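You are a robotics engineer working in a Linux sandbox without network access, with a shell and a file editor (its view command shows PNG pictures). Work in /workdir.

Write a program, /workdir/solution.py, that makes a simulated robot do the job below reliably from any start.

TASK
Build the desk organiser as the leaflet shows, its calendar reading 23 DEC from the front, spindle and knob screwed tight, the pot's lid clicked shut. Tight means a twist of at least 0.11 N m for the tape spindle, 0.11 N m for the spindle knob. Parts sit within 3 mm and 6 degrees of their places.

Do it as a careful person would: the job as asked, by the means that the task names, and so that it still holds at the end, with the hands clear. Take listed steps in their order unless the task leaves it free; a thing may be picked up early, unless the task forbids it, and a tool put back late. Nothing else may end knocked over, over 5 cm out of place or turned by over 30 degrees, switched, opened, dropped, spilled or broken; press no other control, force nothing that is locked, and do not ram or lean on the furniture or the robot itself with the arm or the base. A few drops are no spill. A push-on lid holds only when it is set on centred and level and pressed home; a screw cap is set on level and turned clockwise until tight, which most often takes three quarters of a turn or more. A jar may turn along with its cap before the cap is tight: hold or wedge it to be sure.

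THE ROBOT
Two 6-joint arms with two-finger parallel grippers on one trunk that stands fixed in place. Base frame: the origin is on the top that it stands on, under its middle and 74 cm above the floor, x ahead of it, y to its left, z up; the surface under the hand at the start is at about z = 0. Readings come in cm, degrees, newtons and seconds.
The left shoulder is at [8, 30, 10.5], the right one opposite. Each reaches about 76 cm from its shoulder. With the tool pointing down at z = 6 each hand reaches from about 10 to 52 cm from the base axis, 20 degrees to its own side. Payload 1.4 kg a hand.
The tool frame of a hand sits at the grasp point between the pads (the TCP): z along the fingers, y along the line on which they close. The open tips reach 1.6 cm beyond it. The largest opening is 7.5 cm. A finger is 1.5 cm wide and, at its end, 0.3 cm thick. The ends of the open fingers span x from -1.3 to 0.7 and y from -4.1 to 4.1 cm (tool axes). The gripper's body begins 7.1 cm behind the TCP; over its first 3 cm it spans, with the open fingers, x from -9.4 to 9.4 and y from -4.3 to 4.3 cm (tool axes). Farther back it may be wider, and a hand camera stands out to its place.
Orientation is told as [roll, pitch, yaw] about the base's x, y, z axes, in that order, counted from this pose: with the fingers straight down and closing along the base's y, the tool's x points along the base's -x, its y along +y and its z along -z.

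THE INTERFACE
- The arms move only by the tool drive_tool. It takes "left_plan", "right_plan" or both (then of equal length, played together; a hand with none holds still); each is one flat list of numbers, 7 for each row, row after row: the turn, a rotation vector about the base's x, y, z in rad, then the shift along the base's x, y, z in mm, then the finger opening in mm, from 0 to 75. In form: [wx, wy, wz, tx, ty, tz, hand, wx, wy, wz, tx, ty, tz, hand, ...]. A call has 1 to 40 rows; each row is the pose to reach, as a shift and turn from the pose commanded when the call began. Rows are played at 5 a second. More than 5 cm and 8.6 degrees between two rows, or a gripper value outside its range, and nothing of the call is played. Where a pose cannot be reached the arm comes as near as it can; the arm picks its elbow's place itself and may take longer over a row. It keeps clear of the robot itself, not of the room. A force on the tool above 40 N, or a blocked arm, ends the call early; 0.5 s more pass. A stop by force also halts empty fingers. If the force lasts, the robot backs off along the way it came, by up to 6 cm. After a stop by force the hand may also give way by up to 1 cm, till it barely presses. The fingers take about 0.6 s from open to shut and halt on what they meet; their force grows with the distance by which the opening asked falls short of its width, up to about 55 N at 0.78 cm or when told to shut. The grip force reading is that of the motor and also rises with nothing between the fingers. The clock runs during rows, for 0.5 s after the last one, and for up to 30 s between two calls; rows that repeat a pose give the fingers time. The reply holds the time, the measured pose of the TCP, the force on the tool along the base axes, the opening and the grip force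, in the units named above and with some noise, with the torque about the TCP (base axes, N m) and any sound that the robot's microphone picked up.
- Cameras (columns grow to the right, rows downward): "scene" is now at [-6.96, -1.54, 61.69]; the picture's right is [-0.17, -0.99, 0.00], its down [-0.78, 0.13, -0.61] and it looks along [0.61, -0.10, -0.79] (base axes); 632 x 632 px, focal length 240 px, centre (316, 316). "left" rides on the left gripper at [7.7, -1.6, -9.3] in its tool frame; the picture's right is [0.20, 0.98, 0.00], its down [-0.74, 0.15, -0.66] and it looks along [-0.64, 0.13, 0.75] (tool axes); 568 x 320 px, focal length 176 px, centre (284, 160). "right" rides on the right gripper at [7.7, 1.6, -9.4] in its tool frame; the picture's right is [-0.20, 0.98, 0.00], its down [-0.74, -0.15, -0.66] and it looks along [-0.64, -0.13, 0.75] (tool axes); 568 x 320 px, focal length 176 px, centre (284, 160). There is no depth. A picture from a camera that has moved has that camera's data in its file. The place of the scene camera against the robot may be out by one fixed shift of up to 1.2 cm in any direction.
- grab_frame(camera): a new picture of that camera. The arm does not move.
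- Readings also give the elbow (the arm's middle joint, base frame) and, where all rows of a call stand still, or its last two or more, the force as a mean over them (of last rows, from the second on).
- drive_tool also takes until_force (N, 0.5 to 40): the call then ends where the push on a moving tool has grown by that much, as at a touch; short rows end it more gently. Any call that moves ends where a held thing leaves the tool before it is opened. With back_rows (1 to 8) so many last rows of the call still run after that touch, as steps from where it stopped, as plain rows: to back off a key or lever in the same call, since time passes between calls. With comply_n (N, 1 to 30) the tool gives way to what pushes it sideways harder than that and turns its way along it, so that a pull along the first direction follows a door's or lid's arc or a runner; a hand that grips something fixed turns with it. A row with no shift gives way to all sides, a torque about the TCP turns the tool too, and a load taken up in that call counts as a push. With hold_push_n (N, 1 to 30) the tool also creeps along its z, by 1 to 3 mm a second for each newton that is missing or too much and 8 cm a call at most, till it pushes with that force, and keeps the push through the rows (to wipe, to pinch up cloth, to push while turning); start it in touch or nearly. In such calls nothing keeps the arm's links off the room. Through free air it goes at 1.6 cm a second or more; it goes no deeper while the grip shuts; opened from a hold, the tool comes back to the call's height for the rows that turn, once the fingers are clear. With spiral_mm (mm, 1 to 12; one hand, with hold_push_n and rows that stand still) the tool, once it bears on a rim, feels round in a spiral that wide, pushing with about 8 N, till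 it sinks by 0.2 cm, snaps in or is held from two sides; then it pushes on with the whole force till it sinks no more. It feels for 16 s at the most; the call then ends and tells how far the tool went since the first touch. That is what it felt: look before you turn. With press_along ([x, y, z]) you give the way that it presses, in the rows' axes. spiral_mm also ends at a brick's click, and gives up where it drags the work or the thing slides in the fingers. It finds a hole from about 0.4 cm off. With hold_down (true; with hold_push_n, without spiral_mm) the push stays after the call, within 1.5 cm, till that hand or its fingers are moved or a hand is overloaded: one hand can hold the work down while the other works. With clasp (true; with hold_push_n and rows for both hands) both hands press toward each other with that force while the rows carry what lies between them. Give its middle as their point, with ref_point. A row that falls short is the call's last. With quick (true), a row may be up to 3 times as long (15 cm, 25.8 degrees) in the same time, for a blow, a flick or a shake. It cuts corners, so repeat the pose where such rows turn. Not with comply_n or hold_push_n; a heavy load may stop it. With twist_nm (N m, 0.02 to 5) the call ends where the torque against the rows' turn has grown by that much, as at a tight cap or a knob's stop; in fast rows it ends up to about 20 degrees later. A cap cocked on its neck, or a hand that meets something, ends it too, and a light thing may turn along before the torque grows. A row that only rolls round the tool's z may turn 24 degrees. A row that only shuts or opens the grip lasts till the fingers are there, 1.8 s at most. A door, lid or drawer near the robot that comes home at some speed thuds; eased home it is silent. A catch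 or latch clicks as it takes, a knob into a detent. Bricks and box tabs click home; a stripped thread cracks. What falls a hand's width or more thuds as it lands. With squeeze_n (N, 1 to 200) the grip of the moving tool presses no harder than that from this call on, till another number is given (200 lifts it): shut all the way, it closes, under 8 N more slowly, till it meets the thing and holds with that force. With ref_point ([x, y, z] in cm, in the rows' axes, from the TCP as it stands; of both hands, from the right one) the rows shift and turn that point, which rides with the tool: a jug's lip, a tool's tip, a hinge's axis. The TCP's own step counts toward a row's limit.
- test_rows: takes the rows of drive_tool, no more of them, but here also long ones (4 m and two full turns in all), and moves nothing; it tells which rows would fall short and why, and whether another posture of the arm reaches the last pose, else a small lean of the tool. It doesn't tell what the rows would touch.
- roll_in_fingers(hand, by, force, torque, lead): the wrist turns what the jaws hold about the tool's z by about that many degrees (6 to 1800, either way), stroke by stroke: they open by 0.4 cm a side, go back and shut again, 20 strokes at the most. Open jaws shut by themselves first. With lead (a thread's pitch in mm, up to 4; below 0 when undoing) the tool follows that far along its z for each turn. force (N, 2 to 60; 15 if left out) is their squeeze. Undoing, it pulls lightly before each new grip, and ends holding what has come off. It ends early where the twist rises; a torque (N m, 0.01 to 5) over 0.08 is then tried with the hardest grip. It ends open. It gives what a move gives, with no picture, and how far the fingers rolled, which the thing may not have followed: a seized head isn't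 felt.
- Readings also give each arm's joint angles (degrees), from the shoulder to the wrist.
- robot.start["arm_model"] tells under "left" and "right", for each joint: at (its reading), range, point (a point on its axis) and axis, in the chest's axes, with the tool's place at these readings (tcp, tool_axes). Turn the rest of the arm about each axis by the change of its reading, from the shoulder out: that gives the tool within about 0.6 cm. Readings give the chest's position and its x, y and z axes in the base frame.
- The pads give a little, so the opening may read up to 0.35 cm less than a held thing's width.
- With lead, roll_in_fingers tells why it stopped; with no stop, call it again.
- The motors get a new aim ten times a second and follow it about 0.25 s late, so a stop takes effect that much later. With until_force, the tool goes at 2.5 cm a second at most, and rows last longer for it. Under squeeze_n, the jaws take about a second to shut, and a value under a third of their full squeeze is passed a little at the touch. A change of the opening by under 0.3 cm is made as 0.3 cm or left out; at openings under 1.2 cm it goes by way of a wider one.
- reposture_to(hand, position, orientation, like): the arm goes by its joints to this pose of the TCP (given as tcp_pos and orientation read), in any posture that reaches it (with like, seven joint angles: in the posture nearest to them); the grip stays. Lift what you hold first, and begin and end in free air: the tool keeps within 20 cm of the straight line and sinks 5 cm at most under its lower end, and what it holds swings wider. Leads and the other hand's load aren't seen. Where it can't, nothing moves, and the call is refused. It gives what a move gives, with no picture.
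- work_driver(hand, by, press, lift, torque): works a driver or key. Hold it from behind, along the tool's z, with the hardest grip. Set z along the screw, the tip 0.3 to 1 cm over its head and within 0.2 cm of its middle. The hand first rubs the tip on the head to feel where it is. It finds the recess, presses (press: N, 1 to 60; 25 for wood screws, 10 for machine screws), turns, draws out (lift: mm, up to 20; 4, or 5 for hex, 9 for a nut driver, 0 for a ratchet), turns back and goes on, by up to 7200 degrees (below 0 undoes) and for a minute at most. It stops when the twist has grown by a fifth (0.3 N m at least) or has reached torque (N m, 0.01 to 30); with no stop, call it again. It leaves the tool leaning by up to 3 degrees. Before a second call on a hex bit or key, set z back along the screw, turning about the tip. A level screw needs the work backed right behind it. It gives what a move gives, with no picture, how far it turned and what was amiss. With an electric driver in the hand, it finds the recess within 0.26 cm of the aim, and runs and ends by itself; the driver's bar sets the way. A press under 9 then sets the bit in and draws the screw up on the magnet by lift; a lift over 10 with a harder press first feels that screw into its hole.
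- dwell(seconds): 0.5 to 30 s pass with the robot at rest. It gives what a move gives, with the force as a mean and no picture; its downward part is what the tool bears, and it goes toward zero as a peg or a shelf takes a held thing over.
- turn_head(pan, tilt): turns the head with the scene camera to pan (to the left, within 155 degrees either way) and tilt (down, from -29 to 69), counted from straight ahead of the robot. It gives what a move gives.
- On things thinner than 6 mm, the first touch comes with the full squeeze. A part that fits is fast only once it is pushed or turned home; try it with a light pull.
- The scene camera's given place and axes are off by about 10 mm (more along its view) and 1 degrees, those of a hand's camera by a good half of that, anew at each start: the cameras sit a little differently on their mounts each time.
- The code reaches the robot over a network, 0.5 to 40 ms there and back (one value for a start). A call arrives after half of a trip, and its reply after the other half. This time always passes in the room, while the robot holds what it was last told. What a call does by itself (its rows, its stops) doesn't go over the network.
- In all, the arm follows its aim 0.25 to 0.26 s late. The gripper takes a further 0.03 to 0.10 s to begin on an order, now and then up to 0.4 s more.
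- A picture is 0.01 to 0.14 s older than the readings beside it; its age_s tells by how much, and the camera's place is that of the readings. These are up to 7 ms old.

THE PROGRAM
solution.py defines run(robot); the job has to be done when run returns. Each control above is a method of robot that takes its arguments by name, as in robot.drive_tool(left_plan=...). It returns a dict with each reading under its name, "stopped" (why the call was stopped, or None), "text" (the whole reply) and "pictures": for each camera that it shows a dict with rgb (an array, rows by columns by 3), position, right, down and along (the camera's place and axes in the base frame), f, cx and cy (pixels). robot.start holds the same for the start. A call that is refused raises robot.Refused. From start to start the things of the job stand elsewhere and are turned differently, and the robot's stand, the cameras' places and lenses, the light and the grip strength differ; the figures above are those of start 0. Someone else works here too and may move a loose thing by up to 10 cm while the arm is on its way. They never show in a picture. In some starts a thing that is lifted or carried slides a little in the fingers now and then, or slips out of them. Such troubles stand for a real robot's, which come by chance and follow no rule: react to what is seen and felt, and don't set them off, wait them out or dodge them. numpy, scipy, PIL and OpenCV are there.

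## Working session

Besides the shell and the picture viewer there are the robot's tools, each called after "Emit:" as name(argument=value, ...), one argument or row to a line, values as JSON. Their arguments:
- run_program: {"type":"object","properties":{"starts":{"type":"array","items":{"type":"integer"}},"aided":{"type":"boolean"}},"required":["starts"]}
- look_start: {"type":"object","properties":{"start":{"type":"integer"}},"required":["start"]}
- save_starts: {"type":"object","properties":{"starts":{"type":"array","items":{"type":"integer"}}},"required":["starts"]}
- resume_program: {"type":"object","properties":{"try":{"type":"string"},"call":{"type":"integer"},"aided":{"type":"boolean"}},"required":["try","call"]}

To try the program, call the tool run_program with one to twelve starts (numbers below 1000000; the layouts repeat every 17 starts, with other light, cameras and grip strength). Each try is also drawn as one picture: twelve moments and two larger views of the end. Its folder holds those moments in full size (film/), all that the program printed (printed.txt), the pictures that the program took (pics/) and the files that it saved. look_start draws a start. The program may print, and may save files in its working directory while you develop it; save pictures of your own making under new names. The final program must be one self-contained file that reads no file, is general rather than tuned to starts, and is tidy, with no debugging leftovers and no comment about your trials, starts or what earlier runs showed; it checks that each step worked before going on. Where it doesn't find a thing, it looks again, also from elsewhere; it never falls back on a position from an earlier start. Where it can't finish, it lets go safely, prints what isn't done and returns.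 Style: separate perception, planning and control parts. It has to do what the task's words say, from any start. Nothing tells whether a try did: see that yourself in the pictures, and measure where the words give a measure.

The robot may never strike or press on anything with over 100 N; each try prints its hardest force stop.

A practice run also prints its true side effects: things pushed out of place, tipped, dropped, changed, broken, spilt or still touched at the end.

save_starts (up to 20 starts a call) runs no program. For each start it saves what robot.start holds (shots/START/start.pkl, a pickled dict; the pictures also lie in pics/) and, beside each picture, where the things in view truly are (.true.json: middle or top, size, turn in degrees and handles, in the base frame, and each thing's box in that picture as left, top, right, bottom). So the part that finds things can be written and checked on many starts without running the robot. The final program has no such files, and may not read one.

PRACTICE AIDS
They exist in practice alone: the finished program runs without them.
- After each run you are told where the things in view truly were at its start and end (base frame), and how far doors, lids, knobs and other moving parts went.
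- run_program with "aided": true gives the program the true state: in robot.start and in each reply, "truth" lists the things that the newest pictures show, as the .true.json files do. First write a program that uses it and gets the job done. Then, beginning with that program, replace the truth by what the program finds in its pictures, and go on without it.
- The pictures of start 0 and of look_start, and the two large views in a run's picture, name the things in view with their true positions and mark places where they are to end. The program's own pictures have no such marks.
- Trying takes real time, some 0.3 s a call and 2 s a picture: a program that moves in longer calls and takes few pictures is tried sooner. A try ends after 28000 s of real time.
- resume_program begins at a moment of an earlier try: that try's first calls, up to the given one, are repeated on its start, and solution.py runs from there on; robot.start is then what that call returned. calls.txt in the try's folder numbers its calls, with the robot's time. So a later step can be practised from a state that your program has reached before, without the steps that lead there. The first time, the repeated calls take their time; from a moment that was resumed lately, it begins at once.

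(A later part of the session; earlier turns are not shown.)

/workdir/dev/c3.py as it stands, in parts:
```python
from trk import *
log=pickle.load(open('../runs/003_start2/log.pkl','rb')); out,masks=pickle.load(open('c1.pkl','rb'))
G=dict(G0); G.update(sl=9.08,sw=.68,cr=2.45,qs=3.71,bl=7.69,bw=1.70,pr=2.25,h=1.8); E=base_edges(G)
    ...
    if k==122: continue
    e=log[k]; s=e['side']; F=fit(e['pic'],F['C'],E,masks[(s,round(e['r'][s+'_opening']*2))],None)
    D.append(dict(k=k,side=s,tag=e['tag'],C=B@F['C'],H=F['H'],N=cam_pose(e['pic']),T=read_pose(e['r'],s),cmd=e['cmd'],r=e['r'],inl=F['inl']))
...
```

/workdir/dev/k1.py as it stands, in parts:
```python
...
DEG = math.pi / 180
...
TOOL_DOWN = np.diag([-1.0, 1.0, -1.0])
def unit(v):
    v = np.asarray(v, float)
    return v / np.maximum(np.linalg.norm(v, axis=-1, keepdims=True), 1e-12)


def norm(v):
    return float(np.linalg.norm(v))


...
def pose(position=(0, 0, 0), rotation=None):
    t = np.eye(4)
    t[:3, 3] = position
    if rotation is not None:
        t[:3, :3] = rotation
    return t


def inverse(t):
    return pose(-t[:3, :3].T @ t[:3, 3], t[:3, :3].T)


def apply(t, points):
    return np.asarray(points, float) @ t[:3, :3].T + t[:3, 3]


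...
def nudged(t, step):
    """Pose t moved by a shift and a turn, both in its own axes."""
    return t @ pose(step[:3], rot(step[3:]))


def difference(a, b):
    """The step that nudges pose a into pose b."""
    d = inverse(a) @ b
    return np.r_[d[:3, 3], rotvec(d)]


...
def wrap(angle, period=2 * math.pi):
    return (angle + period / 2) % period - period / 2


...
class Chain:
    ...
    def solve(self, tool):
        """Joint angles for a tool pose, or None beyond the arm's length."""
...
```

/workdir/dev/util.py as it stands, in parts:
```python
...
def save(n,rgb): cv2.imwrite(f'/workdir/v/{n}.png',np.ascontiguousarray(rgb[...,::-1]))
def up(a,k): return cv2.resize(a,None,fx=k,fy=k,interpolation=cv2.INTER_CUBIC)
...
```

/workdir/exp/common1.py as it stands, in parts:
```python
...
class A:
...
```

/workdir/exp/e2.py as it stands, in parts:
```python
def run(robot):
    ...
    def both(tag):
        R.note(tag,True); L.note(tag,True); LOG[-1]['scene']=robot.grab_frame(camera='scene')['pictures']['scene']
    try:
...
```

```bash
cd /workdir; cat > src/00_head.py <<'E'
import functools
import itertools
import math

import cv2
import numpy as np
from scipy import ndimage
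from scipy.spatial import ConvexHull
from scipy.spatial.transform import Rotation
E
cat > src/20_shapes.py <<'E'
# ---------------------------------------------------------------------------
# Shapes: convex solids, and the edges by which a camera can locate them
# ---------------------------------------------------------------------------

UNSEEN, OUTLINE, SHADE = 0, 1, 2


def edge_rows(start, end, face_a, face_b, alone, both, step=0.25, trim=0.1):
    """Samples along one edge: point, tangent, the normals of its two faces, and how
    it looks when one of the faces is in view (alone) or both are."""
    start, end = np.asarray(start, float), np.asarray(end, float)
    length = norm(end - start)
    trim = trim if length > 1 else 0
    count = max(1, round((length - 2 * trim) / step))
    along = trim + (length - 2 * trim) * (np.arange(count) + 0.5) / count
    tangent = (end - start) / length
    rest = np.r_[tangent, face_a, face_b, alone, both, (length - 2 * trim) / count]
    return np.c_[start + along[:, None] * tangent, np.tile(rest, (count, 1))]


def rim_edges(polygon, z, alone, both, up=1, step=0.25):
    """The rim of a hole in a level face; the polygon runs anticlockwise."""
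    corners = np.c_[polygon, np.full(len(polygon), z)]
    return np.vstack([edge_rows(a, b, up * Z, unit(np.cross(Z, b - a)), alone, both, step)
                      for a, b in zip(corners, np.roll(corners, -1, axis=0))])


def circle(radius, centre=(0, 0), sides=32):
    angles = 2 * math.pi * np.arange(sides) / sides
    return np.c_[np.cos(angles), np.sin(angles)] * radius + centre


def rectangle(length, width, centre=(0, 0)):
    return np.array([[-1, -1], [1, -1], [1, 1], [-1, 1]]) * [length / 2, width / 2] + centre


class Solid:
    """The convex hull of some corners."""

    def __init__(self, corners):
        self.hull = ConvexHull(np.asarray(corners, float))
        self.corners = self.hull.points[self.hull.vertices]
        _, first = np.unique(self.hull.equations.round(4) + 0.0, axis=0, return_index=True)
        self.planes = self.hull.equations[first]
        self.centre = (self.corners.min(0) + self.corners.max(0)) / 2
        self.radius = np.linalg.norm(self.corners - self.centre, axis=1).max()

    def edges(self, step=0.25):
        hull, rows = self.hull, []
        for face, neighbours in enumerate(hull.neighbors):
            for corner, other in enumerate(neighbours):
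                a, b = hull.equations[face, :3], hull.equations[other, :3]
                if other > face and a @ b < 0.9999:
                    ends = hull.points[np.delete(hull.simplices[face], corner)]
                    rows.append(edge_rows(*ends, a, b, OUTLINE, SHADE if a @ b < 0.7 else UNSEEN, step))
        return np.vstack(rows)

    def distance(self, points):
        """Below zero inside; outside it is never more than the true distance."""
        return (points @ self.planes[:, :3].T + self.planes[:, 3]).max(-1)

    def hides(self, eye, points, margin):
        """Which sight lines from the eye to the points pass through the grown solid."""
        outside = self.planes[:, :3] @ eye + self.planes[:, 3] - margin
        rate = (points - eye) @ self.planes[:, :3].T
        crossing = -outside / np.where(abs(rate) < 1e-9, 1e-9, rate)
        enter = np.where(rate < 0, crossing, 0).max(1)
        return enter < np.where(rate >= 0, crossing, 1).min(1)


def prism(polygon, low, high):
    return Solid([(x, y, z) for x, y in polygon for z in (low, high)])


def box(low, high):
    return Solid(list(itertools.product(*zip(low, high))))


class Shape:
    """A rigid thing of one colour: its solids and its edges."""

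    def __init__(self, colour, solids, marks=(), plain=(), step=0.25, edges=None):
        self.colour = colour
        self.solids = list(solids) + list(plain)
        self.edges = np.vstack([s.edges(step) for s in solids] + list(marks)) if edges is None else edges
        self.corners = np.vstack([s.corners for s in self.solids])
        self.size = np.ptp(self.corners, axis=0)
        self.radius = np.linalg.norm(self.corners, axis=1).max()

    def distance(self, points):
        return np.min([s.distance(points) for s in self.solids], axis=0)
E
cat > src/30_vision.py <<'E'
# ---------------------------------------------------------------------------
# Perception: pictures, and fitting a shape to the edges in a picture
# ---------------------------------------------------------------------------

# Hue and its tolerance, then the ranges of saturation and of brightness (the table is 1).
COLOURS = {
    "teal": (180, 16, 0.4, 1.1, 0.05, 1.2),
    "orange": (22, 12, 0.68, 1.1, 0.2, 1.8),
    "yellow": (50, 9, 0.58, 1.1, 0.15, 1.6),
    "pink": (327, 16, 0.3, 0.9, 0.25, 1.7),
    "green": (148, 15, 0.42, 1.1, 0.12, 1.2),
    "blue": (229, 14, 0.45, 1.1, 0.12, 1.3),
    "white": (0, 180, -0.1, 0.17, 0.35, 2.0),
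    "brown": (15, 40, 0.08, 0.75, 0.06, 0.45),
    "wood": (32, 11, 0.24, 0.72, 0.12, 1.6),
    "black": (0, 180, -0.1, 0.4, -0.1, 0.36),
}


def ramp(value, width):
    return np.clip(0.5 + value / width, 0, 1)


class View:
    """One picture, balanced so that the table is white. The methods take points in the camera's axes."""

    def __init__(self, camera, picture, white=None):
        self.camera = camera
        self.rgb = picture["rgb"]
        self.focal = picture["f"]
        self.centre = np.array([picture["cx"], picture["cy"]]) - 0.5
        self.white = self.find_white(white)
        self.balanced = (self.rgb / self.white).astype(np.float32)
        self.linear = self.balanced ** 1.5
        self.hsv = cv2.cvtColor(cv2.GaussianBlur(self.balanced, (0, 0), 0.7), cv2.COLOR_RGB2HSV)
        self.matches = {}

    def find_white(self, earlier):
        pixels = self.rgb[::4, ::4].reshape(-1, 3).astype(float) + 1
        tinted = pixels if earlier is None else pixels / unit(earlier)
        pale = pixels[tinted.min(1) > (0.78 if earlier is None else 0.86) * tinted.max(1)]
        if len(pale) < 200:
            return np.full(3, 190.0) if earlier is None else earlier
        white = np.median(pale[pale.sum(1) >= np.percentile(pale.sum(1), 75)], axis=0)
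        return white if earlier is None else unit(unit(white) + 2 * unit(earlier)) * norm(white)

    def match(self, colour):
        """How well each pixel fits a colour, from 0 to 1."""
        if colour not in self.matches:
            hue, spread, pale, rich, dark, bright = COLOURS[colour]
            h, s, v = cv2.split(self.hsv)
            fit = ramp(spread + 3 * (spread == 180) - abs(wrap(h - hue, 360)), 6)
            fit *= ramp(s - pale, 0.1) * ramp(rich - s, 0.1) * ramp(v - dark, 0.06) * ramp(bright - v, 0.15)
            self.matches[colour] = fit.astype(np.float32)
        return self.matches[colour]

    def project(self, points):
        return points[..., :2] / np.maximum(points[..., 2:], 0.01) * self.focal + self.centre

    def shows(self, points, border=3):
        pixel, (rows, columns) = self.project(points), self.rgb.shape[:2]
        return ((points[..., 2] > 1.5) & (pixel.min(-1) > border)
                & (pixel[..., 0] < columns - 1 - border) & (pixel[..., 1] < rows - 1 - border))

    @staticmethod
    def sample(image, pixels):
        return cv2.remap(image, pixels.astype(np.float32), None, cv2.INTER_LINEAR, borderMode=cv2.BORDER_REPLICATE)


def hidden(points, blockers):
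    """Which points (camera axes) lie behind the blockers: (solid, its pose, margin)."""
    mask = np.zeros(len(points), bool)
    rays = unit(points)
    for solid, place, margin in blockers:
        centre = apply(place, solid.centre)
        near = ~mask & (norm(centre) ** 2 - (rays @ centre) ** 2 < (solid.radius + margin + 0.3) ** 2)
        if near.any():
            back = inverse(place)
            mask[near] = solid.hides(back[:3, 3], apply(back, points[near]), margin)
    return mask


class EdgeProbe:
    """The edges of a shape that a camera should see, and the picture's evidence across each."""

    STEP = 0.5
    BLOOM = 0.2

    def __init__(self, view, shape, place, up, blockers):
        rows = shape.edges
        points = apply(place, rows[:, :3])
        tangent, face_a, face_b = (rows[:, i:i + 3] @ place[:3, :3].T for i in (3, 6, 9))
        rays = unit(points)
        facing_a, facing_b = -(rays * face_a).sum(1), -(rays * face_b).sum(1)
        both = np.minimum(facing_a, facing_b) > 0
        kind = np.where(both, rows[:, 13], rows[:, 12])
        keep = (np.maximum(facing_a, facing_b) > 0) & (kind != UNSEEN) & view.shows(points)
        keep &= ~both | (np.minimum(facing_a, facing_b) > 0.12)
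        keep[keep] = ~hidden(points[keep], blockers + [(s, place, -0.03) for s in shape.solids])

        rise = (face_a - face_b) @ up
        outward = np.where(both[:, None], (face_b - face_a) * np.where(rise < 0, -1, 1)[:, None], face_a + face_b)
        plane = np.cross(tangent, rays)
        plane *= np.sign((plane * outward).sum(1))[:, None]
        spacing = rows[:, 14] * np.linalg.norm(plane, axis=1) * view.focal / np.maximum(points[:, 2], 1)
        keep &= np.diff(np.floor(np.cumsum(np.minimum(spacing, 1) * keep)), prepend=0) > 0

        self.view, self.shape = view, shape
        self.local = rows[keep, :3]
        self.normal = unit(plane[keep, :2])
        self.outline = kind[keep] == OUTLINE
        self.either_way = (both & (abs(rise) < 0.5))[keep]
        self.length = np.clip(spacing[keep], 1, 3)

    def slopes(self, place):
        """How each edge moves across itself, in pixels, as the shape is nudged."""
        points = apply(place, self.local)
        depth = points[:, 2:]
        pull = np.c_[self.normal / depth, -(self.normal * points[:, :2]).sum(1, keepdims=True) / depth ** 2]
        pull = pull @ place[:3, :3] * self.view.focal
        return np.c_[pull, np.cross(self.local, pull)]

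    def read(self, place, reach):
        """Offsets across the edges, and for each the edge strength, its likeness and its sign."""
        view = self.view
        offsets = np.arange(-reach - 2, reach + 2.01, self.STEP)
        line = view.project(apply(place, self.local))[:, None] + offsets[:, None] * self.normal[:, None]
        along = (self.normal[:, ::-1] * [1, -1])[:, None]
        colour = sum(view.sample(view.linear, line + k * along) for k in (-1, 0, 1)) / 3
        match = view.sample(view.match(self.shape.colour), line)
        change = colour[:, 5:-3] - colour[:, 3:-5]
        level = (colour[:, 6:-2] + colour[:, 2:-6]).mean(2) + 0.12
        darkening = -change.mean(2)
        shade = np.where(self.either_way[:, None], abs(darkening), np.maximum(darkening, -0.25 * darkening))
        strength = np.where(self.outline[:, None], np.sqrt((change ** 2).mean(2)), shade)
        inside, outside = match[:, :-8], match[:, 8:]
        likeness = (0.15 + 0.85 * inside) * np.where(self.outline[:, None], 1 - 0.5 * outside, 1)
        return offsets[4:-4], strength, np.tanh(strength / level / 0.06) * likeness, np.tanh(4 * darkening / level)

    def nearest(self, place, spread):
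        """The best edge near each sample: its offset and how convincing it is."""
        offsets, strength, likeness, darkening = self.read(place, math.ceil(2 * spread + 1))
        left, middle, right = strength[:, :-2], strength[:, 1:-1], strength[:, 2:]
        merit = ((middle > left) & (middle >= right)) * likeness[:, 1:-1]
        rank = merit * np.sqrt(middle) * np.exp(-0.5 * (offsets[1:-1] / spread) ** 2)
        at = np.arange(len(merit)), rank.argmax(1)
        curve = np.minimum(left[at] - 2 * middle[at] + right[at], -1e-9)
        fine = np.clip(0.5 * (left[at] - right[at]) / curve, -0.5, 0.5) * self.STEP
        return offsets[1:-1][at[1]] + fine - self.BLOOM * darkening[:, 1:-1][at], merit[at]

    def best_step(self, place, covariance, random):
        """A coarse search among the nudges that the covariance allows."""
        slopes = self.slopes(place)
        spread = np.sqrt(((slopes @ covariance) * slopes).sum(1))
        offsets, _, likeness, _ = self.read(place, int(np.clip(3 * np.median(spread), 4, 40)))
        few = np.unique(np.linspace(0, len(slopes) - 1, 250).astype(int))
        slopes, likeness = slopes[few], np.pad(likeness[few], ((0, 0), (1, 1)))
        weights = np.linalg.inv(covariance + 1e-12 * np.eye(6))
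        mean, scatter = np.zeros(6), covariance * 1.5
        for count in (2500, 800, 500, 400, 300, 300):
            blur = max(0.25 * math.sqrt(np.median(((slopes @ scatter) * slopes).sum(1))), 0.5) / self.STEP
            field = ndimage.gaussian_filter1d(likeness, blur, axis=1, mode="constant")
            field[:, [0, -1]] = 0
            steps = mean + random.standard_normal((count, 6)) @ np.linalg.cholesky(scatter + 1e-12 * np.eye(6)).T
            columns = np.rint((steps @ slopes.T - offsets[0]) / self.STEP).astype(int) + 1
            score = field[np.arange(len(few)), np.clip(columns, 0, field.shape[1] - 1)] @ self.length[few]
            score *= np.exp(-0.004 * ((steps @ weights) * steps).sum(1))
            best = steps[np.argsort(-score)[:30]]
            mean, scatter = best.mean(0), 1.2 * np.cov(best.T) + 0.08 * scatter
        return mean


class Fit:
    """A shape fitted to one picture, starting from an expected pose and its covariance."""

    def __init__(self, view, shape, expected, covariance, up, blockers):
        self.place, self.step = expected, np.zeros(6)
        self.information, self.pull = np.zeros((6, 6)), np.zeros(6)
        self.quality = self.length = 0.0
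        random = np.random.default_rng(0)
        for share in (1, 0.1, 0.01):
            probe = EdgeProbe(view, shape, self.place, up, blockers)
            if probe.length.sum() < 15:
                return
            slopes = probe.slopes(self.place)
            if np.median(((slopes @ covariance) * slopes).sum(1)) * share < 1:
                break
            self.step = self.step + probe.best_step(self.place, covariance * share, random)
            self.place = nudged(expected, self.step)
        for spread in (2.5, 1.5, 1.0, 1.0):
            if spread > 1:
                probe = EdgeProbe(view, shape, self.place, up, blockers)
            if probe.length.sum() < 15:
                return
            self.refine(probe, spread, expected, covariance)
        self.probe = probe

    def refine(self, probe, spread, expected, covariance):
        offset, merit = probe.nearest(self.place, spread)
        slopes = probe.slopes(self.place)
        offset = offset + slopes @ self.step
        slopes = np.c_[slopes, probe.outline]
        swell = 0.0
        for _ in range(3):
            self.misses = offset - slopes @ np.r_[self.step, swell]
            weight = merit * probe.length / (1 + (self.misses / (0.5 * spread)) ** 2) ** 2
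            weight *= min(0.7, 250 / max(weight.sum(), 1e-6))
            normal, right = slopes.T @ (slopes * weight[:, None]), slopes.T @ (weight * offset)
            stiffness = normal[6, 6] + 1 / 0.15 ** 2
            self.information = normal[:6, :6] - np.outer(normal[6, :6], normal[6, :6]) / stiffness
            wish = right[:6] - normal[6, :6] * right[6] / stiffness
            self.pull = np.linalg.solve(np.eye(6) + self.information @ covariance, wish)
            self.step = covariance @ self.pull
            swell = (right[6] - normal[6, :6] @ self.step) / stiffness
        self.place = nudged(expected, self.step)
        self.agrees = (abs(self.misses) < 0.8) & (merit > 0.12)
        self.length = float(probe.length.sum())
        self.quality = float(probe.length @ self.agrees) / self.length
E
cat > src/25_kit.py <<'E'
# ---------------------------------------------------------------------------
# The kit and the gripper. The base's x runs to the right and its y to the back.
# ---------------------------------------------------------------------------

BASE_TOP = 1.8
SLOT_FLOOR, POCKET_FLOOR = 0.6, 1.2
STUD = (12.7, -3.6)
SLOTS = [(-10.5, y) for y in (4.8, 1.6, -1.6, -4.8)]
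CUP_WELLS = [(x, 3.8) for x in (-1.5, 4.7, 10.9)]
CUBE_WELLS = [(-2.8, -1.8), (1.2, -1.8)]
BAR_WELL, POT_WELL = (-0.8, -5.4), (6.6, -3.6)


def base_shape():
    marks = [rim_edges(rectangle(9.12, 0.72, at), BASE_TOP, SHADE, SHADE) for at in SLOTS]
    wells = [circle(2.46, at, 48) for at in CUP_WELLS] + [rectangle(3.72, 3.72, at) for at in CUBE_WELLS]
    wells += [rectangle(7.72, 1.72, BAR_WELL), circle(2.26, POT_WELL, 48)]
    marks += [rim_edges(well, BASE_TOP, UNSEEN, SHADE) for well in wells]
    return Shape("wood", [prism(rectangle(32, 14), 0, BASE_TOP)], marks, [prism(circle(0.3, STUD, 8), BASE_TOP, 3.0)])


def board_shape(length, width, height):
    return Shape("wood", [prism(rectangle(length, width), 0, height)], step=0.4)


def vessel_shape(colour, radius, height, wall):
    return Shape(colour, [prism(circle(radius), -height / 2, height / 2)],
                 [rim_edges(circle(radius - wall), height / 2, SHADE, SHADE)])


def roll_shape(colour, core=1.55):
    cores = [rim_edges(circle(core), up * 0.75, OUTLINE, OUTLINE, up) for up in (1, -1)]
    return Shape(colour, [prism(circle(2.3), -0.75, 0.75)], cores)


def divider_shape(colour, height, r=2.0):
    arc = np.linspace(0, math.pi / 2, 7)
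    half = [(4.5, -height / 2)] + [(4.5 - r + r * math.cos(a), height / 2 - r + r * math.sin(a)) for a in arc]
    return Shape(colour, [Solid([(side * x, y, z) for x, z in half for side in (1, -1) for y in (0.3, -0.3)])])


def block_shape(colour, size):
    return Shape(colour, [box(-np.array(size) / 2, np.array(size) / 2)])


def spindle_shape(r=1.3, top=1.85):
    return Shape("wood", [prism(circle(r), -2.95, top)], plain=[prism(circle(0.3, sides=8), top, 2.95)])


def knob_shape(r=1.6, h=1.6):
    return Shape("brown", [prism(circle(r), -h / 2, h / 2)])


def lid_shape(plug=1.85, low=-0.75, high=-0.35, grip=0.8):
    return Shape("brown", [prism(circle(2.2), low, high), prism(circle(grip), high, 1.25), prism(circle(plug), -1.25, low)])
E
cat > dev/lib.py <<'E'
import sys,glob
exec('\n'.join(open(f).read() for f in sorted(glob.glob('/workdir/src/*.py'))))
from util import *
np.set_printoptions(precision=3,suppress=True,linewidth=200)
def cam_pose(p):
    u,_,vt=np.linalg.svd(np.c_[p['right'],p['down'],p['along']]); return pose(p['position'],u@vt)
def read_pose(r,s): return pose(r[s+'_tcp_pos'],Rotation.from_euler('xyz',r[s+'_orientation'],degrees=True).as_matrix()@TOOL_DOWN)
def overlay(view,fits,k=2,gam=.75):
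    a=up((255*(view.rgb/255.)**gam).astype('u1'),k)
    for F in fits:
        if not hasattr(F,'probe'): continue
        uv=view.project(apply(F.place,F.probe.local))
        for (x,y),ok in zip(uv,F.agrees): cv2.circle(a,(int((x+.5)*k*4),int((y+.5)*k*4)),3,(0,255,0) if ok else (255,0,0),-1,cv2.LINE_AA,2)
    return a
def grid(name,ims,cols):
    H=max(a.shape[0] for a in ims); W=max(a.shape[1] for a in ims)
    ims=[np.pad(a,((0,H-a.shape[0]),(0,W-a.shape[1]),(0,0))) for a in ims]
    while len(ims)%cols: ims.append(ims[0]*0)
    save(name,np.vstack([np.hstack(ims[i:i+cols]) for i in range(0,len(ims),cols)]))
E
cd dev; cat > f1.py <<'E'
# finger edge model by bundle adjustment
from lib import *
from scipy import optimize
log=pickle.load(open('../runs/003_start2/log.pkl','rb'))
D=[d for d in log if d['pic'] is not None]
NOM={s:np.mean([inverse(read_pose(e['r'],s))@cam_pose(e['pic']) for e in D if e['side']==s],0) for s in('left','right')}
def edges(p,g):
    tip=[.7,p[0],1.45]; conc=[.7,p[1],-1.0]; conc2=[.7,p[2],-1.4]; knee=[.7,p[3],-4.8]
    b=[[p[4],0,1.45],[p[5],0,.8],[p[6],0,-.5],[p[7],0,-2.]]
    rows=[]
    for sg in(1,-1):
        f=lambda v:np.array([v[0],sg*(v[1]+g/2),v[2]])
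        for a,c,n in((tip,conc,10),(conc2,knee,14)): rows.append(np.c_[np.linspace(f(a),f(c),n),np.tile(np.r_[unit(f(c)-f(a)),X,sg*Y,OUTLINE,UNSEEN,.25],(n,1))])
        for a,c in zip(b,b[1:]): rows.append(np.c_[np.linspace(f(a),f(c),6),np.tile(np.r_[unit(f(c)-f(a)),-sg*Y,unit([-1,0,.7]),OUTLINE,UNSEEN,.25],(6,1))])
        rows.append(np.r_[f([.7,.08,p[8]]),Y,X,Z,OUTLINE,UNSEEN,.25][None])
    return np.vstack(rows)
class S:
    colour='black'; solids=[]
    def __init__(s,e): s.edges=e
p0=np.array([.2,.63,.8,2.2,-.3,-.8,-1.7,-3.,1.6])
items=[]
for i in range(17):
    st=start(i)
    for s in('left','right'): items.append(dict(key=(i,s),view=View(s,st['pictures'][s]),g=7.49,side=s))
for e in [e for e in D if e['tag']=='cal'][::2]+[e for e in D if e['tag']=='cal'][1::6]:
    g=e['r'][e['side']+'_opening']
    if g>2: items.append(dict(key=(2,e['side']),view=View(e['side'],e['pic']),g=g,side=e['side']))
cov=np.diag([.6]*3+[.6*DEG]*3)**2
def adj(T):
    R,t=T[:3,:3],T[:3,3]; K=np.array([[0,-t[2],t[1]],[t[2],0,-t[0]],[-t[1],t[0],0]]); return np.block([[R,K@R],[0*R,R]])
keys=sorted({it['key'] for it in items}); mo={k:np.zeros(6) for k in keys}
for k,v in {(2,'right'):[-0.379,-0.616,0.1,0,0,0],(2,'left'):[1.375,-0.008,.3,0,0,0]}.items(): pass
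for rnd in range(4):
    for it in items:
        N=NOM[it['side']]; A=adj(N)
        Z0=inverse(nudged(N,mo[it['key']])); F=Fit(it['view'],S(edges(p0,it['g'])),Z0,A@(cov*(1 if rnd==0 else .02))@A.T,Z,[]); it['F']=F
        if rnd==0 and (it['g']>7.48): mo[it['key']]=difference(N,inverse(F.place))
        pr=F.probe; off,me=pr.nearest(F.place,1.5); it['x']=it['view'].project(apply(F.place,pr.local))+off[:,None]*pr.normal; it['w']=me>.3
        E=edges(p0,it['g']); it['i']=[np.argmin(np.linalg.norm(E[:,:3]-l,axis=1)) for l in pr.local]
    known={(2,'right'):[7.376,1.016],(2,'left'):[9.145,-1.549]}
    def res(x):
        p=x[:9]; o=[]; Es={}
        for it in items:
            j=keys.index(it['key']); M=nudged(NOM[it['side']],x[9+6*j:15+6*j])
            if it['g'] not in Es: Es[it['g']]=edges(p,it['g'])
            uv=it['view'].project(apply(inverse(M),Es[it['g']][it['i'],:3])); o.append((((uv-it['x'])*it['F'].probe.normal).sum(1)*it['w'])/.3)
        for k,v in known.items(): j=keys.index(k); o.append((nudged(NOM[k[1]],x[9+6*j:15+6*j])[:2,3]-v)/.02)
        return np.r_[np.concatenate(o),(x[9:].reshape(-1,6)/np.sqrt(np.diag(cov))).ravel(),(p[8]-1.6)/.001]
    r=optimize.least_squares(res,np.r_[p0,np.concatenate([mo[k] for k in keys])],loss='cauchy',max_nfev=6,x_scale='jac'); p0=r.x[:9]
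    for j,k in enumerate(keys): mo[k]=r.x[9+6*j:15+6*j]
    print(p0,np.median(abs(r.fun))*.3,np.mean([it['F'].quality for it in items]))
ms=np.array([np.r_[nudged(NOM[k[1]],mo[k])[:3,3]-NOM[k[1]][:3,3],mo[k][3:]/DEG] for k in keys]); print(ms.mean(0),ms.std(0),abs(ms).max(0)); print(ms[4:6]); print([round(it['F'].quality,2) for it in items])
grid('a',[overlay(items[i]['view'],[items[i]['F']],2.5)[250:750,300:1150] for i in(0,1,38,60)],2)
E
time python3 f1.py
```

```text
[ 0.215  0.73   0.797  2.2   -0.286 -0.803 -1.744 -2.997  1.6  ] 0.18034917041121398 0.8431502381953836
[ 0.233  0.691  0.761  2.195 -0.169 -0.922 -1.92  -3.029  1.6  ] 0.08900673265022492 0.9076842599267959
[ 0.309  0.743  0.887  2.296 -0.559 -1.252 -2.225 -3.231  1.6  ] 0.08191203510896639 0.9218974899720384
[ 0.304  0.738  0.881  2.293 -0.636 -1.238 -2.223 -3.236  1.6  ] 0.08747530891147882 0.9594091518707294
[ 0.024 -0.002  0.103  0.301 -0.016 -0.011] [0.701 0.313 0.614 0.331 0.468 0.415] [1.659 0.736 1.577 1.2   0.952 0.901]
[[ 1.298 -0.145  0.084 -0.173  0.211 -0.211]
 [-0.37  -0.643 -0.162  0.468 -0.358  0.211]]
[0.99, 0.96, 1.0, 1.0, 0.99, 0.98, 1.0, 0.98, 0.99, 0.82, 1.0, 0.98, 0.93, 0.96, 0.98, 0.97, 1.0, 0.95, 0.99, 1.0, 0.99, 0.6, 1.0, 0.95, 1.0, 0.76, 0.99, 0.8, 1.0, 0.91, 0.98, 0.98, 1.0, 0.96, 0.98, 0.95, 0.96, 0.98, 0.99, 0.96, 0.98, 0.94, 0.98, 0.93, 1.0, 0.94, 0.99, 0.98, 0.98, 1.0, 1.0, 1.0, 0.93, 0.98, 1.0, 1.0, 0.96, 0.99, 0.99, 0.98, 0.96, 0.98, 0.94, 0.95, 0.93, 0.94, 0.95, 0.93, 0.93, 0.93]
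real	0m38.455s
user	0m39.392s
sys	0m1.246s
```

View /workdir/v/a.png

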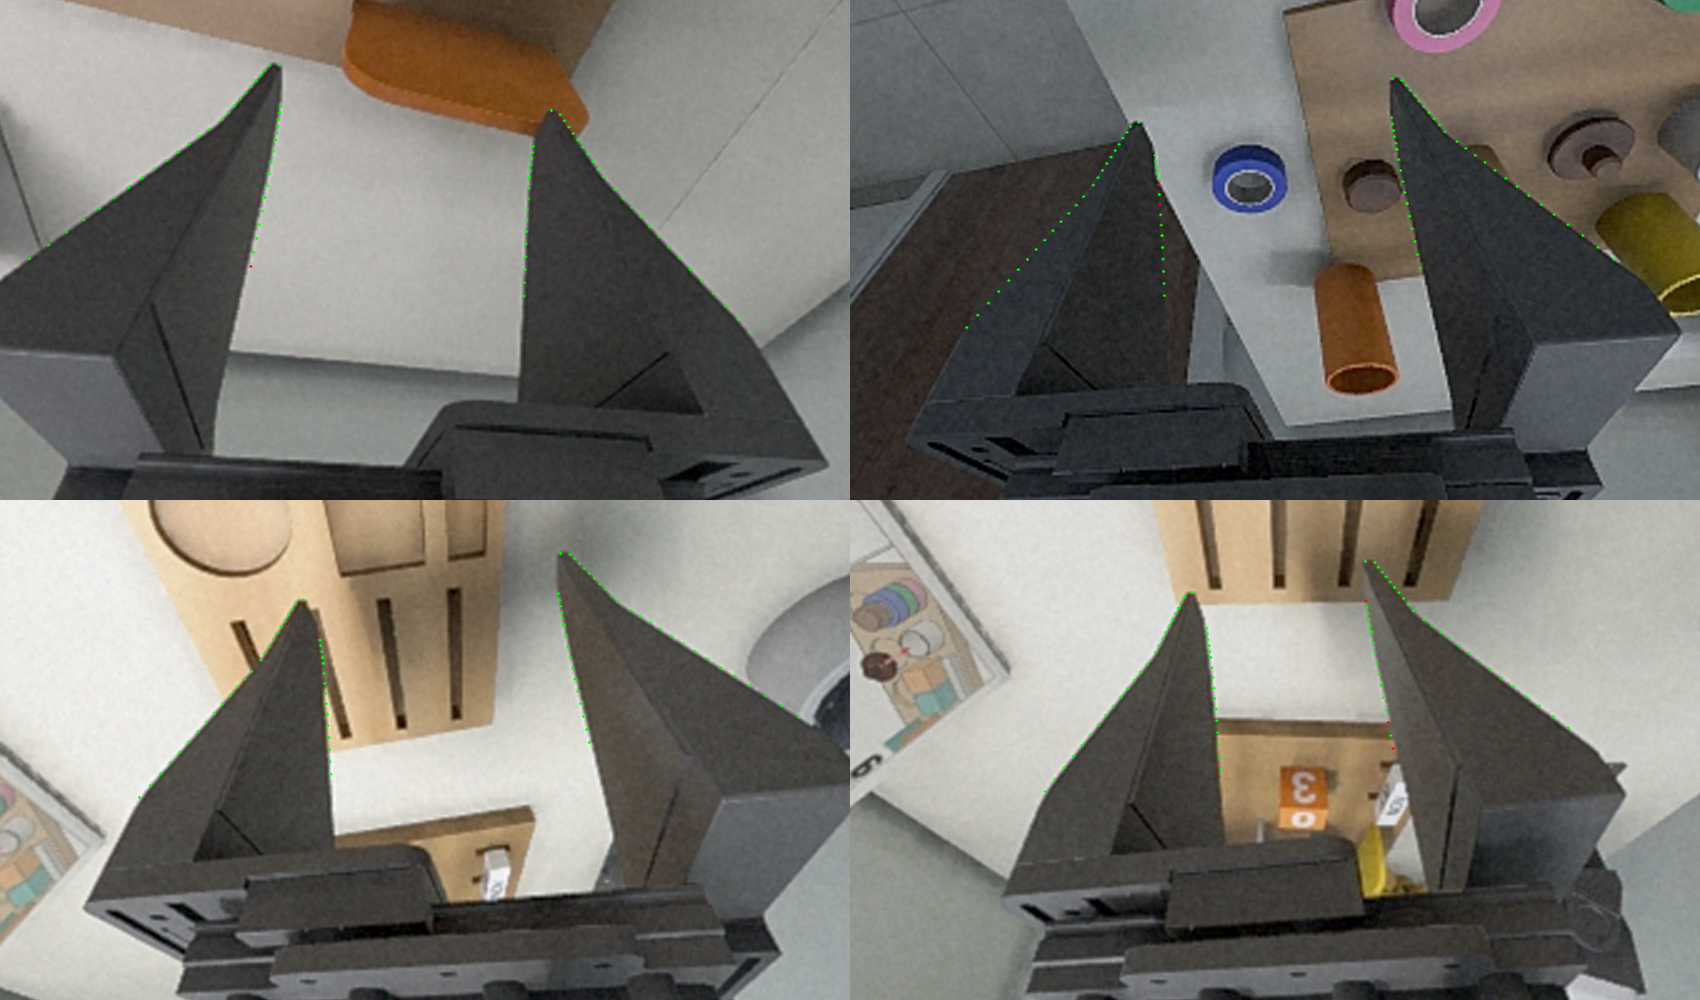

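```bash
cd /workdir; ls; wc -l src/*.py dev/*.py exp/*.py; cat src/00_head.py src/10_geometry.py
```

```text
__pycache__
b.sh
dev
exp
pics
runs
shots
solution.py
src
start0
v
    9 src/00_head.py
  157 src/10_geometry.py
   91 src/20_shapes.py
   55 src/25_kit.py
  218 src/30_vision.py
   22 dev/c1.py
   25 dev/c2.py
   13 dev/c3.py
   31 dev/c4.py
   33 dev/c5.py
   53 dev/f1.py
  217 dev/k1.py
   19 dev/lib.py
   87 dev/trk.py
   25 dev/util.py
   23 exp/common1.py
   49 exp/e1.py
   19 exp/e2.py
 1146 total
import functools
import itertools
import math

import cv2
import numpy as np
from scipy import ndimage
from scipy.spatial import ConvexHull
from scipy.spatial.transform import Rotation
# ---------------------------------------------------------------------------
# Geometry (cm and radians; poses are 4 x 4 matrices)
# ---------------------------------------------------------------------------

DEG = math.pi / 180
X, Y, Z = np.eye(3)
TOOL_DOWN = np.diag([-1.0, 1.0, -1.0])


def unit(v):
    v = np.asarray(v, float)
    return v / np.maximum(np.linalg.norm(v, axis=-1, keepdims=True), 1e-12)


def norm(v):
    return float(np.linalg.norm(v))


def rot(vector):
    return cv2.Rodrigues(np.asarray(vector, float))[0]


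def rotvec(matrix):
    return Rotation.from_matrix(matrix[:3, :3]).as_rotvec()


def rot_x(a):
    c, s = math.cos(a), math.sin(a)
    return np.array([[1, 0, 0], [0, c, -s], [0, s, c]])


def rot_y(a):
    c, s = math.cos(a), math.sin(a)
    return np.array([[c, 0, s], [0, 1, 0], [-s, 0, c]])


def rot_z(a):
    c, s = math.cos(a), math.sin(a)
    return np.array([[c, -s, 0], [s, c, 0], [0, 0, 1]])


def rot_between(a, b):
    """The shortest turn that takes direction a to direction b."""
    axis = np.cross(unit(a), unit(b))
    return rot(unit(axis) * math.atan2(norm(axis), unit(a) @ unit(b)))


def pose(position=(0, 0, 0), rotation=None):
    t = np.eye(4)
    t[:3, 3] = position
    if rotation is not None:
        t[:3, :3] = rotation
    return t


def inverse(t):
    return pose(-t[:3, :3].T @ t[:3, 3], t[:3, :3].T)


def apply(t, points):
    return np.asarray(points, float) @ t[:3, :3].T + t[:3, 3]


def shifted(t, shift):
    return pose(t[:3, 3] + shift, t[:3, :3])


def turned(t, rotation, about):
    """Pose t turned about a point."""
    return pose(about + rotation @ (t[:3, 3] - about), rotation @ t[:3, :3])


def nudged(t, step):
    """Pose t moved by a shift and a turn, both in its own axes."""
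    return t @ pose(step[:3], rot(step[3:]))


def difference(a, b):
    """The step that nudges pose a into pose b."""
    d = inverse(a) @ b
    return np.r_[d[:3, 3], rotvec(d)]


def between(a, b, share):
    return nudged(a, share * difference(a, b))


def yaw_of(t):
    return math.atan2(t[1, 0], t[0, 0])


def wrap(angle, period=2 * math.pi):
    return (angle + period / 2) % period - period / 2


def angle_between(a, b):
    return math.acos(float(np.clip(unit(a) @ unit(b), -1, 1)))


def hand_pose(position, yaw=0.0, lean=0.0):
    """A tool pose; lean swings the fingers from straight down toward the heading."""
    return pose(position, rot_z(yaw) @ rot_y(-lean) @ TOOL_DOWN)


class Chain:
    """Kinematics of one arm: turret, shoulder, elbow, wrist pitch, wrist yaw and roll."""

    SHOULDER = np.array([2.0, 0.0, 10.49])
    UPPER, FORE, WRIST = 26.4, 25.22, 7.4
    TOOL = np.array([4.4, 0.0, 16.634])
    BEND = 13.77 * DEG
    LOW = np.array([-148, -88, 2, -88, -88, -118]) * DEG
    HIGH = np.array([148, 118, 175, 88, 88, 118]) * DEG

    def __init__(self, foot):
        self.foot = np.array([foot[0], foot[1], 0.0])

    def frames(self, q):
        """Points on the six joint axes, the axes, and the tool pose."""
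        turret = rot_z(q[0])
        shoulder = self.foot + turret @ self.SHOULDER
        elbow = shoulder + turret @ rot_y(q[1]) @ Z * self.UPPER
        wrist = elbow + turret @ rot_y(q[1] + q[2] - self.BEND) @ Z * self.FORE
        pitched = turret @ rot_y(q[1] + q[2] + q[3])
        centre = wrist + pitched[:, 2] * self.WRIST
        rotation = pitched @ rot_x(q[4]) @ rot_z(q[5])
        side = turret[:, 1]
        points = np.array([self.foot, shoulder, elbow, wrist, centre, centre])
        axes = np.array([Z, side, side, side, pitched[:, 0], rotation[:, 2]])
        return points, axes, pose(centre + rotation @ self.TOOL, rotation)

    def forward(self, q):
        return self.frames(q)[2]

    def solve(self, tool):
        """Joint angles for a tool pose, or None beyond the arm's length."""
        centre = tool[:3, 3] - tool[:3, :3] @ self.TOOL - self.foot
        turret = math.atan2(centre[1], centre[0])
        r = rot_z(-turret) @ tool[:3, :3]
        pitch = math.atan2(r[0, 2], r[2, 2]) % (2 * math.pi)
        out = math.hypot(centre[0], centre[1]) - self.SHOULDER[0] - self.WRIST * math.sin(pitch)
        up = centre[2] - self.SHOULDER[2] - self.WRIST * math.cos(pitch)
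        cosine = (out ** 2 + up ** 2 - self.UPPER ** 2 - self.FORE ** 2) / (2 * self.UPPER * self.FORE)
        if abs(cosine) > 1:
            return None
        bend = math.acos(cosine)
        shoulder = math.atan2(out, up) - math.atan2(self.FORE * math.sin(bend), self.UPPER + self.FORE * cosine)
        elbow = bend + self.BEND
        return np.array([turret, shoulder, elbow, pitch - shoulder - elbow,
                         -math.asin(max(-1, min(1, r[1, 2]))), math.atan2(r[1, 0], r[1, 1])])

    def margin(self, tool):
        """How far the nearest joint is from its end; below zero when out of reach."""
        q = self.solve(tool)
        if q is None:
            return -1.0
        return float(min((q - self.LOW).min(), (self.HIGH - q).min(), (q[2] - self.BEND - 10 * DEG) / 2))
```

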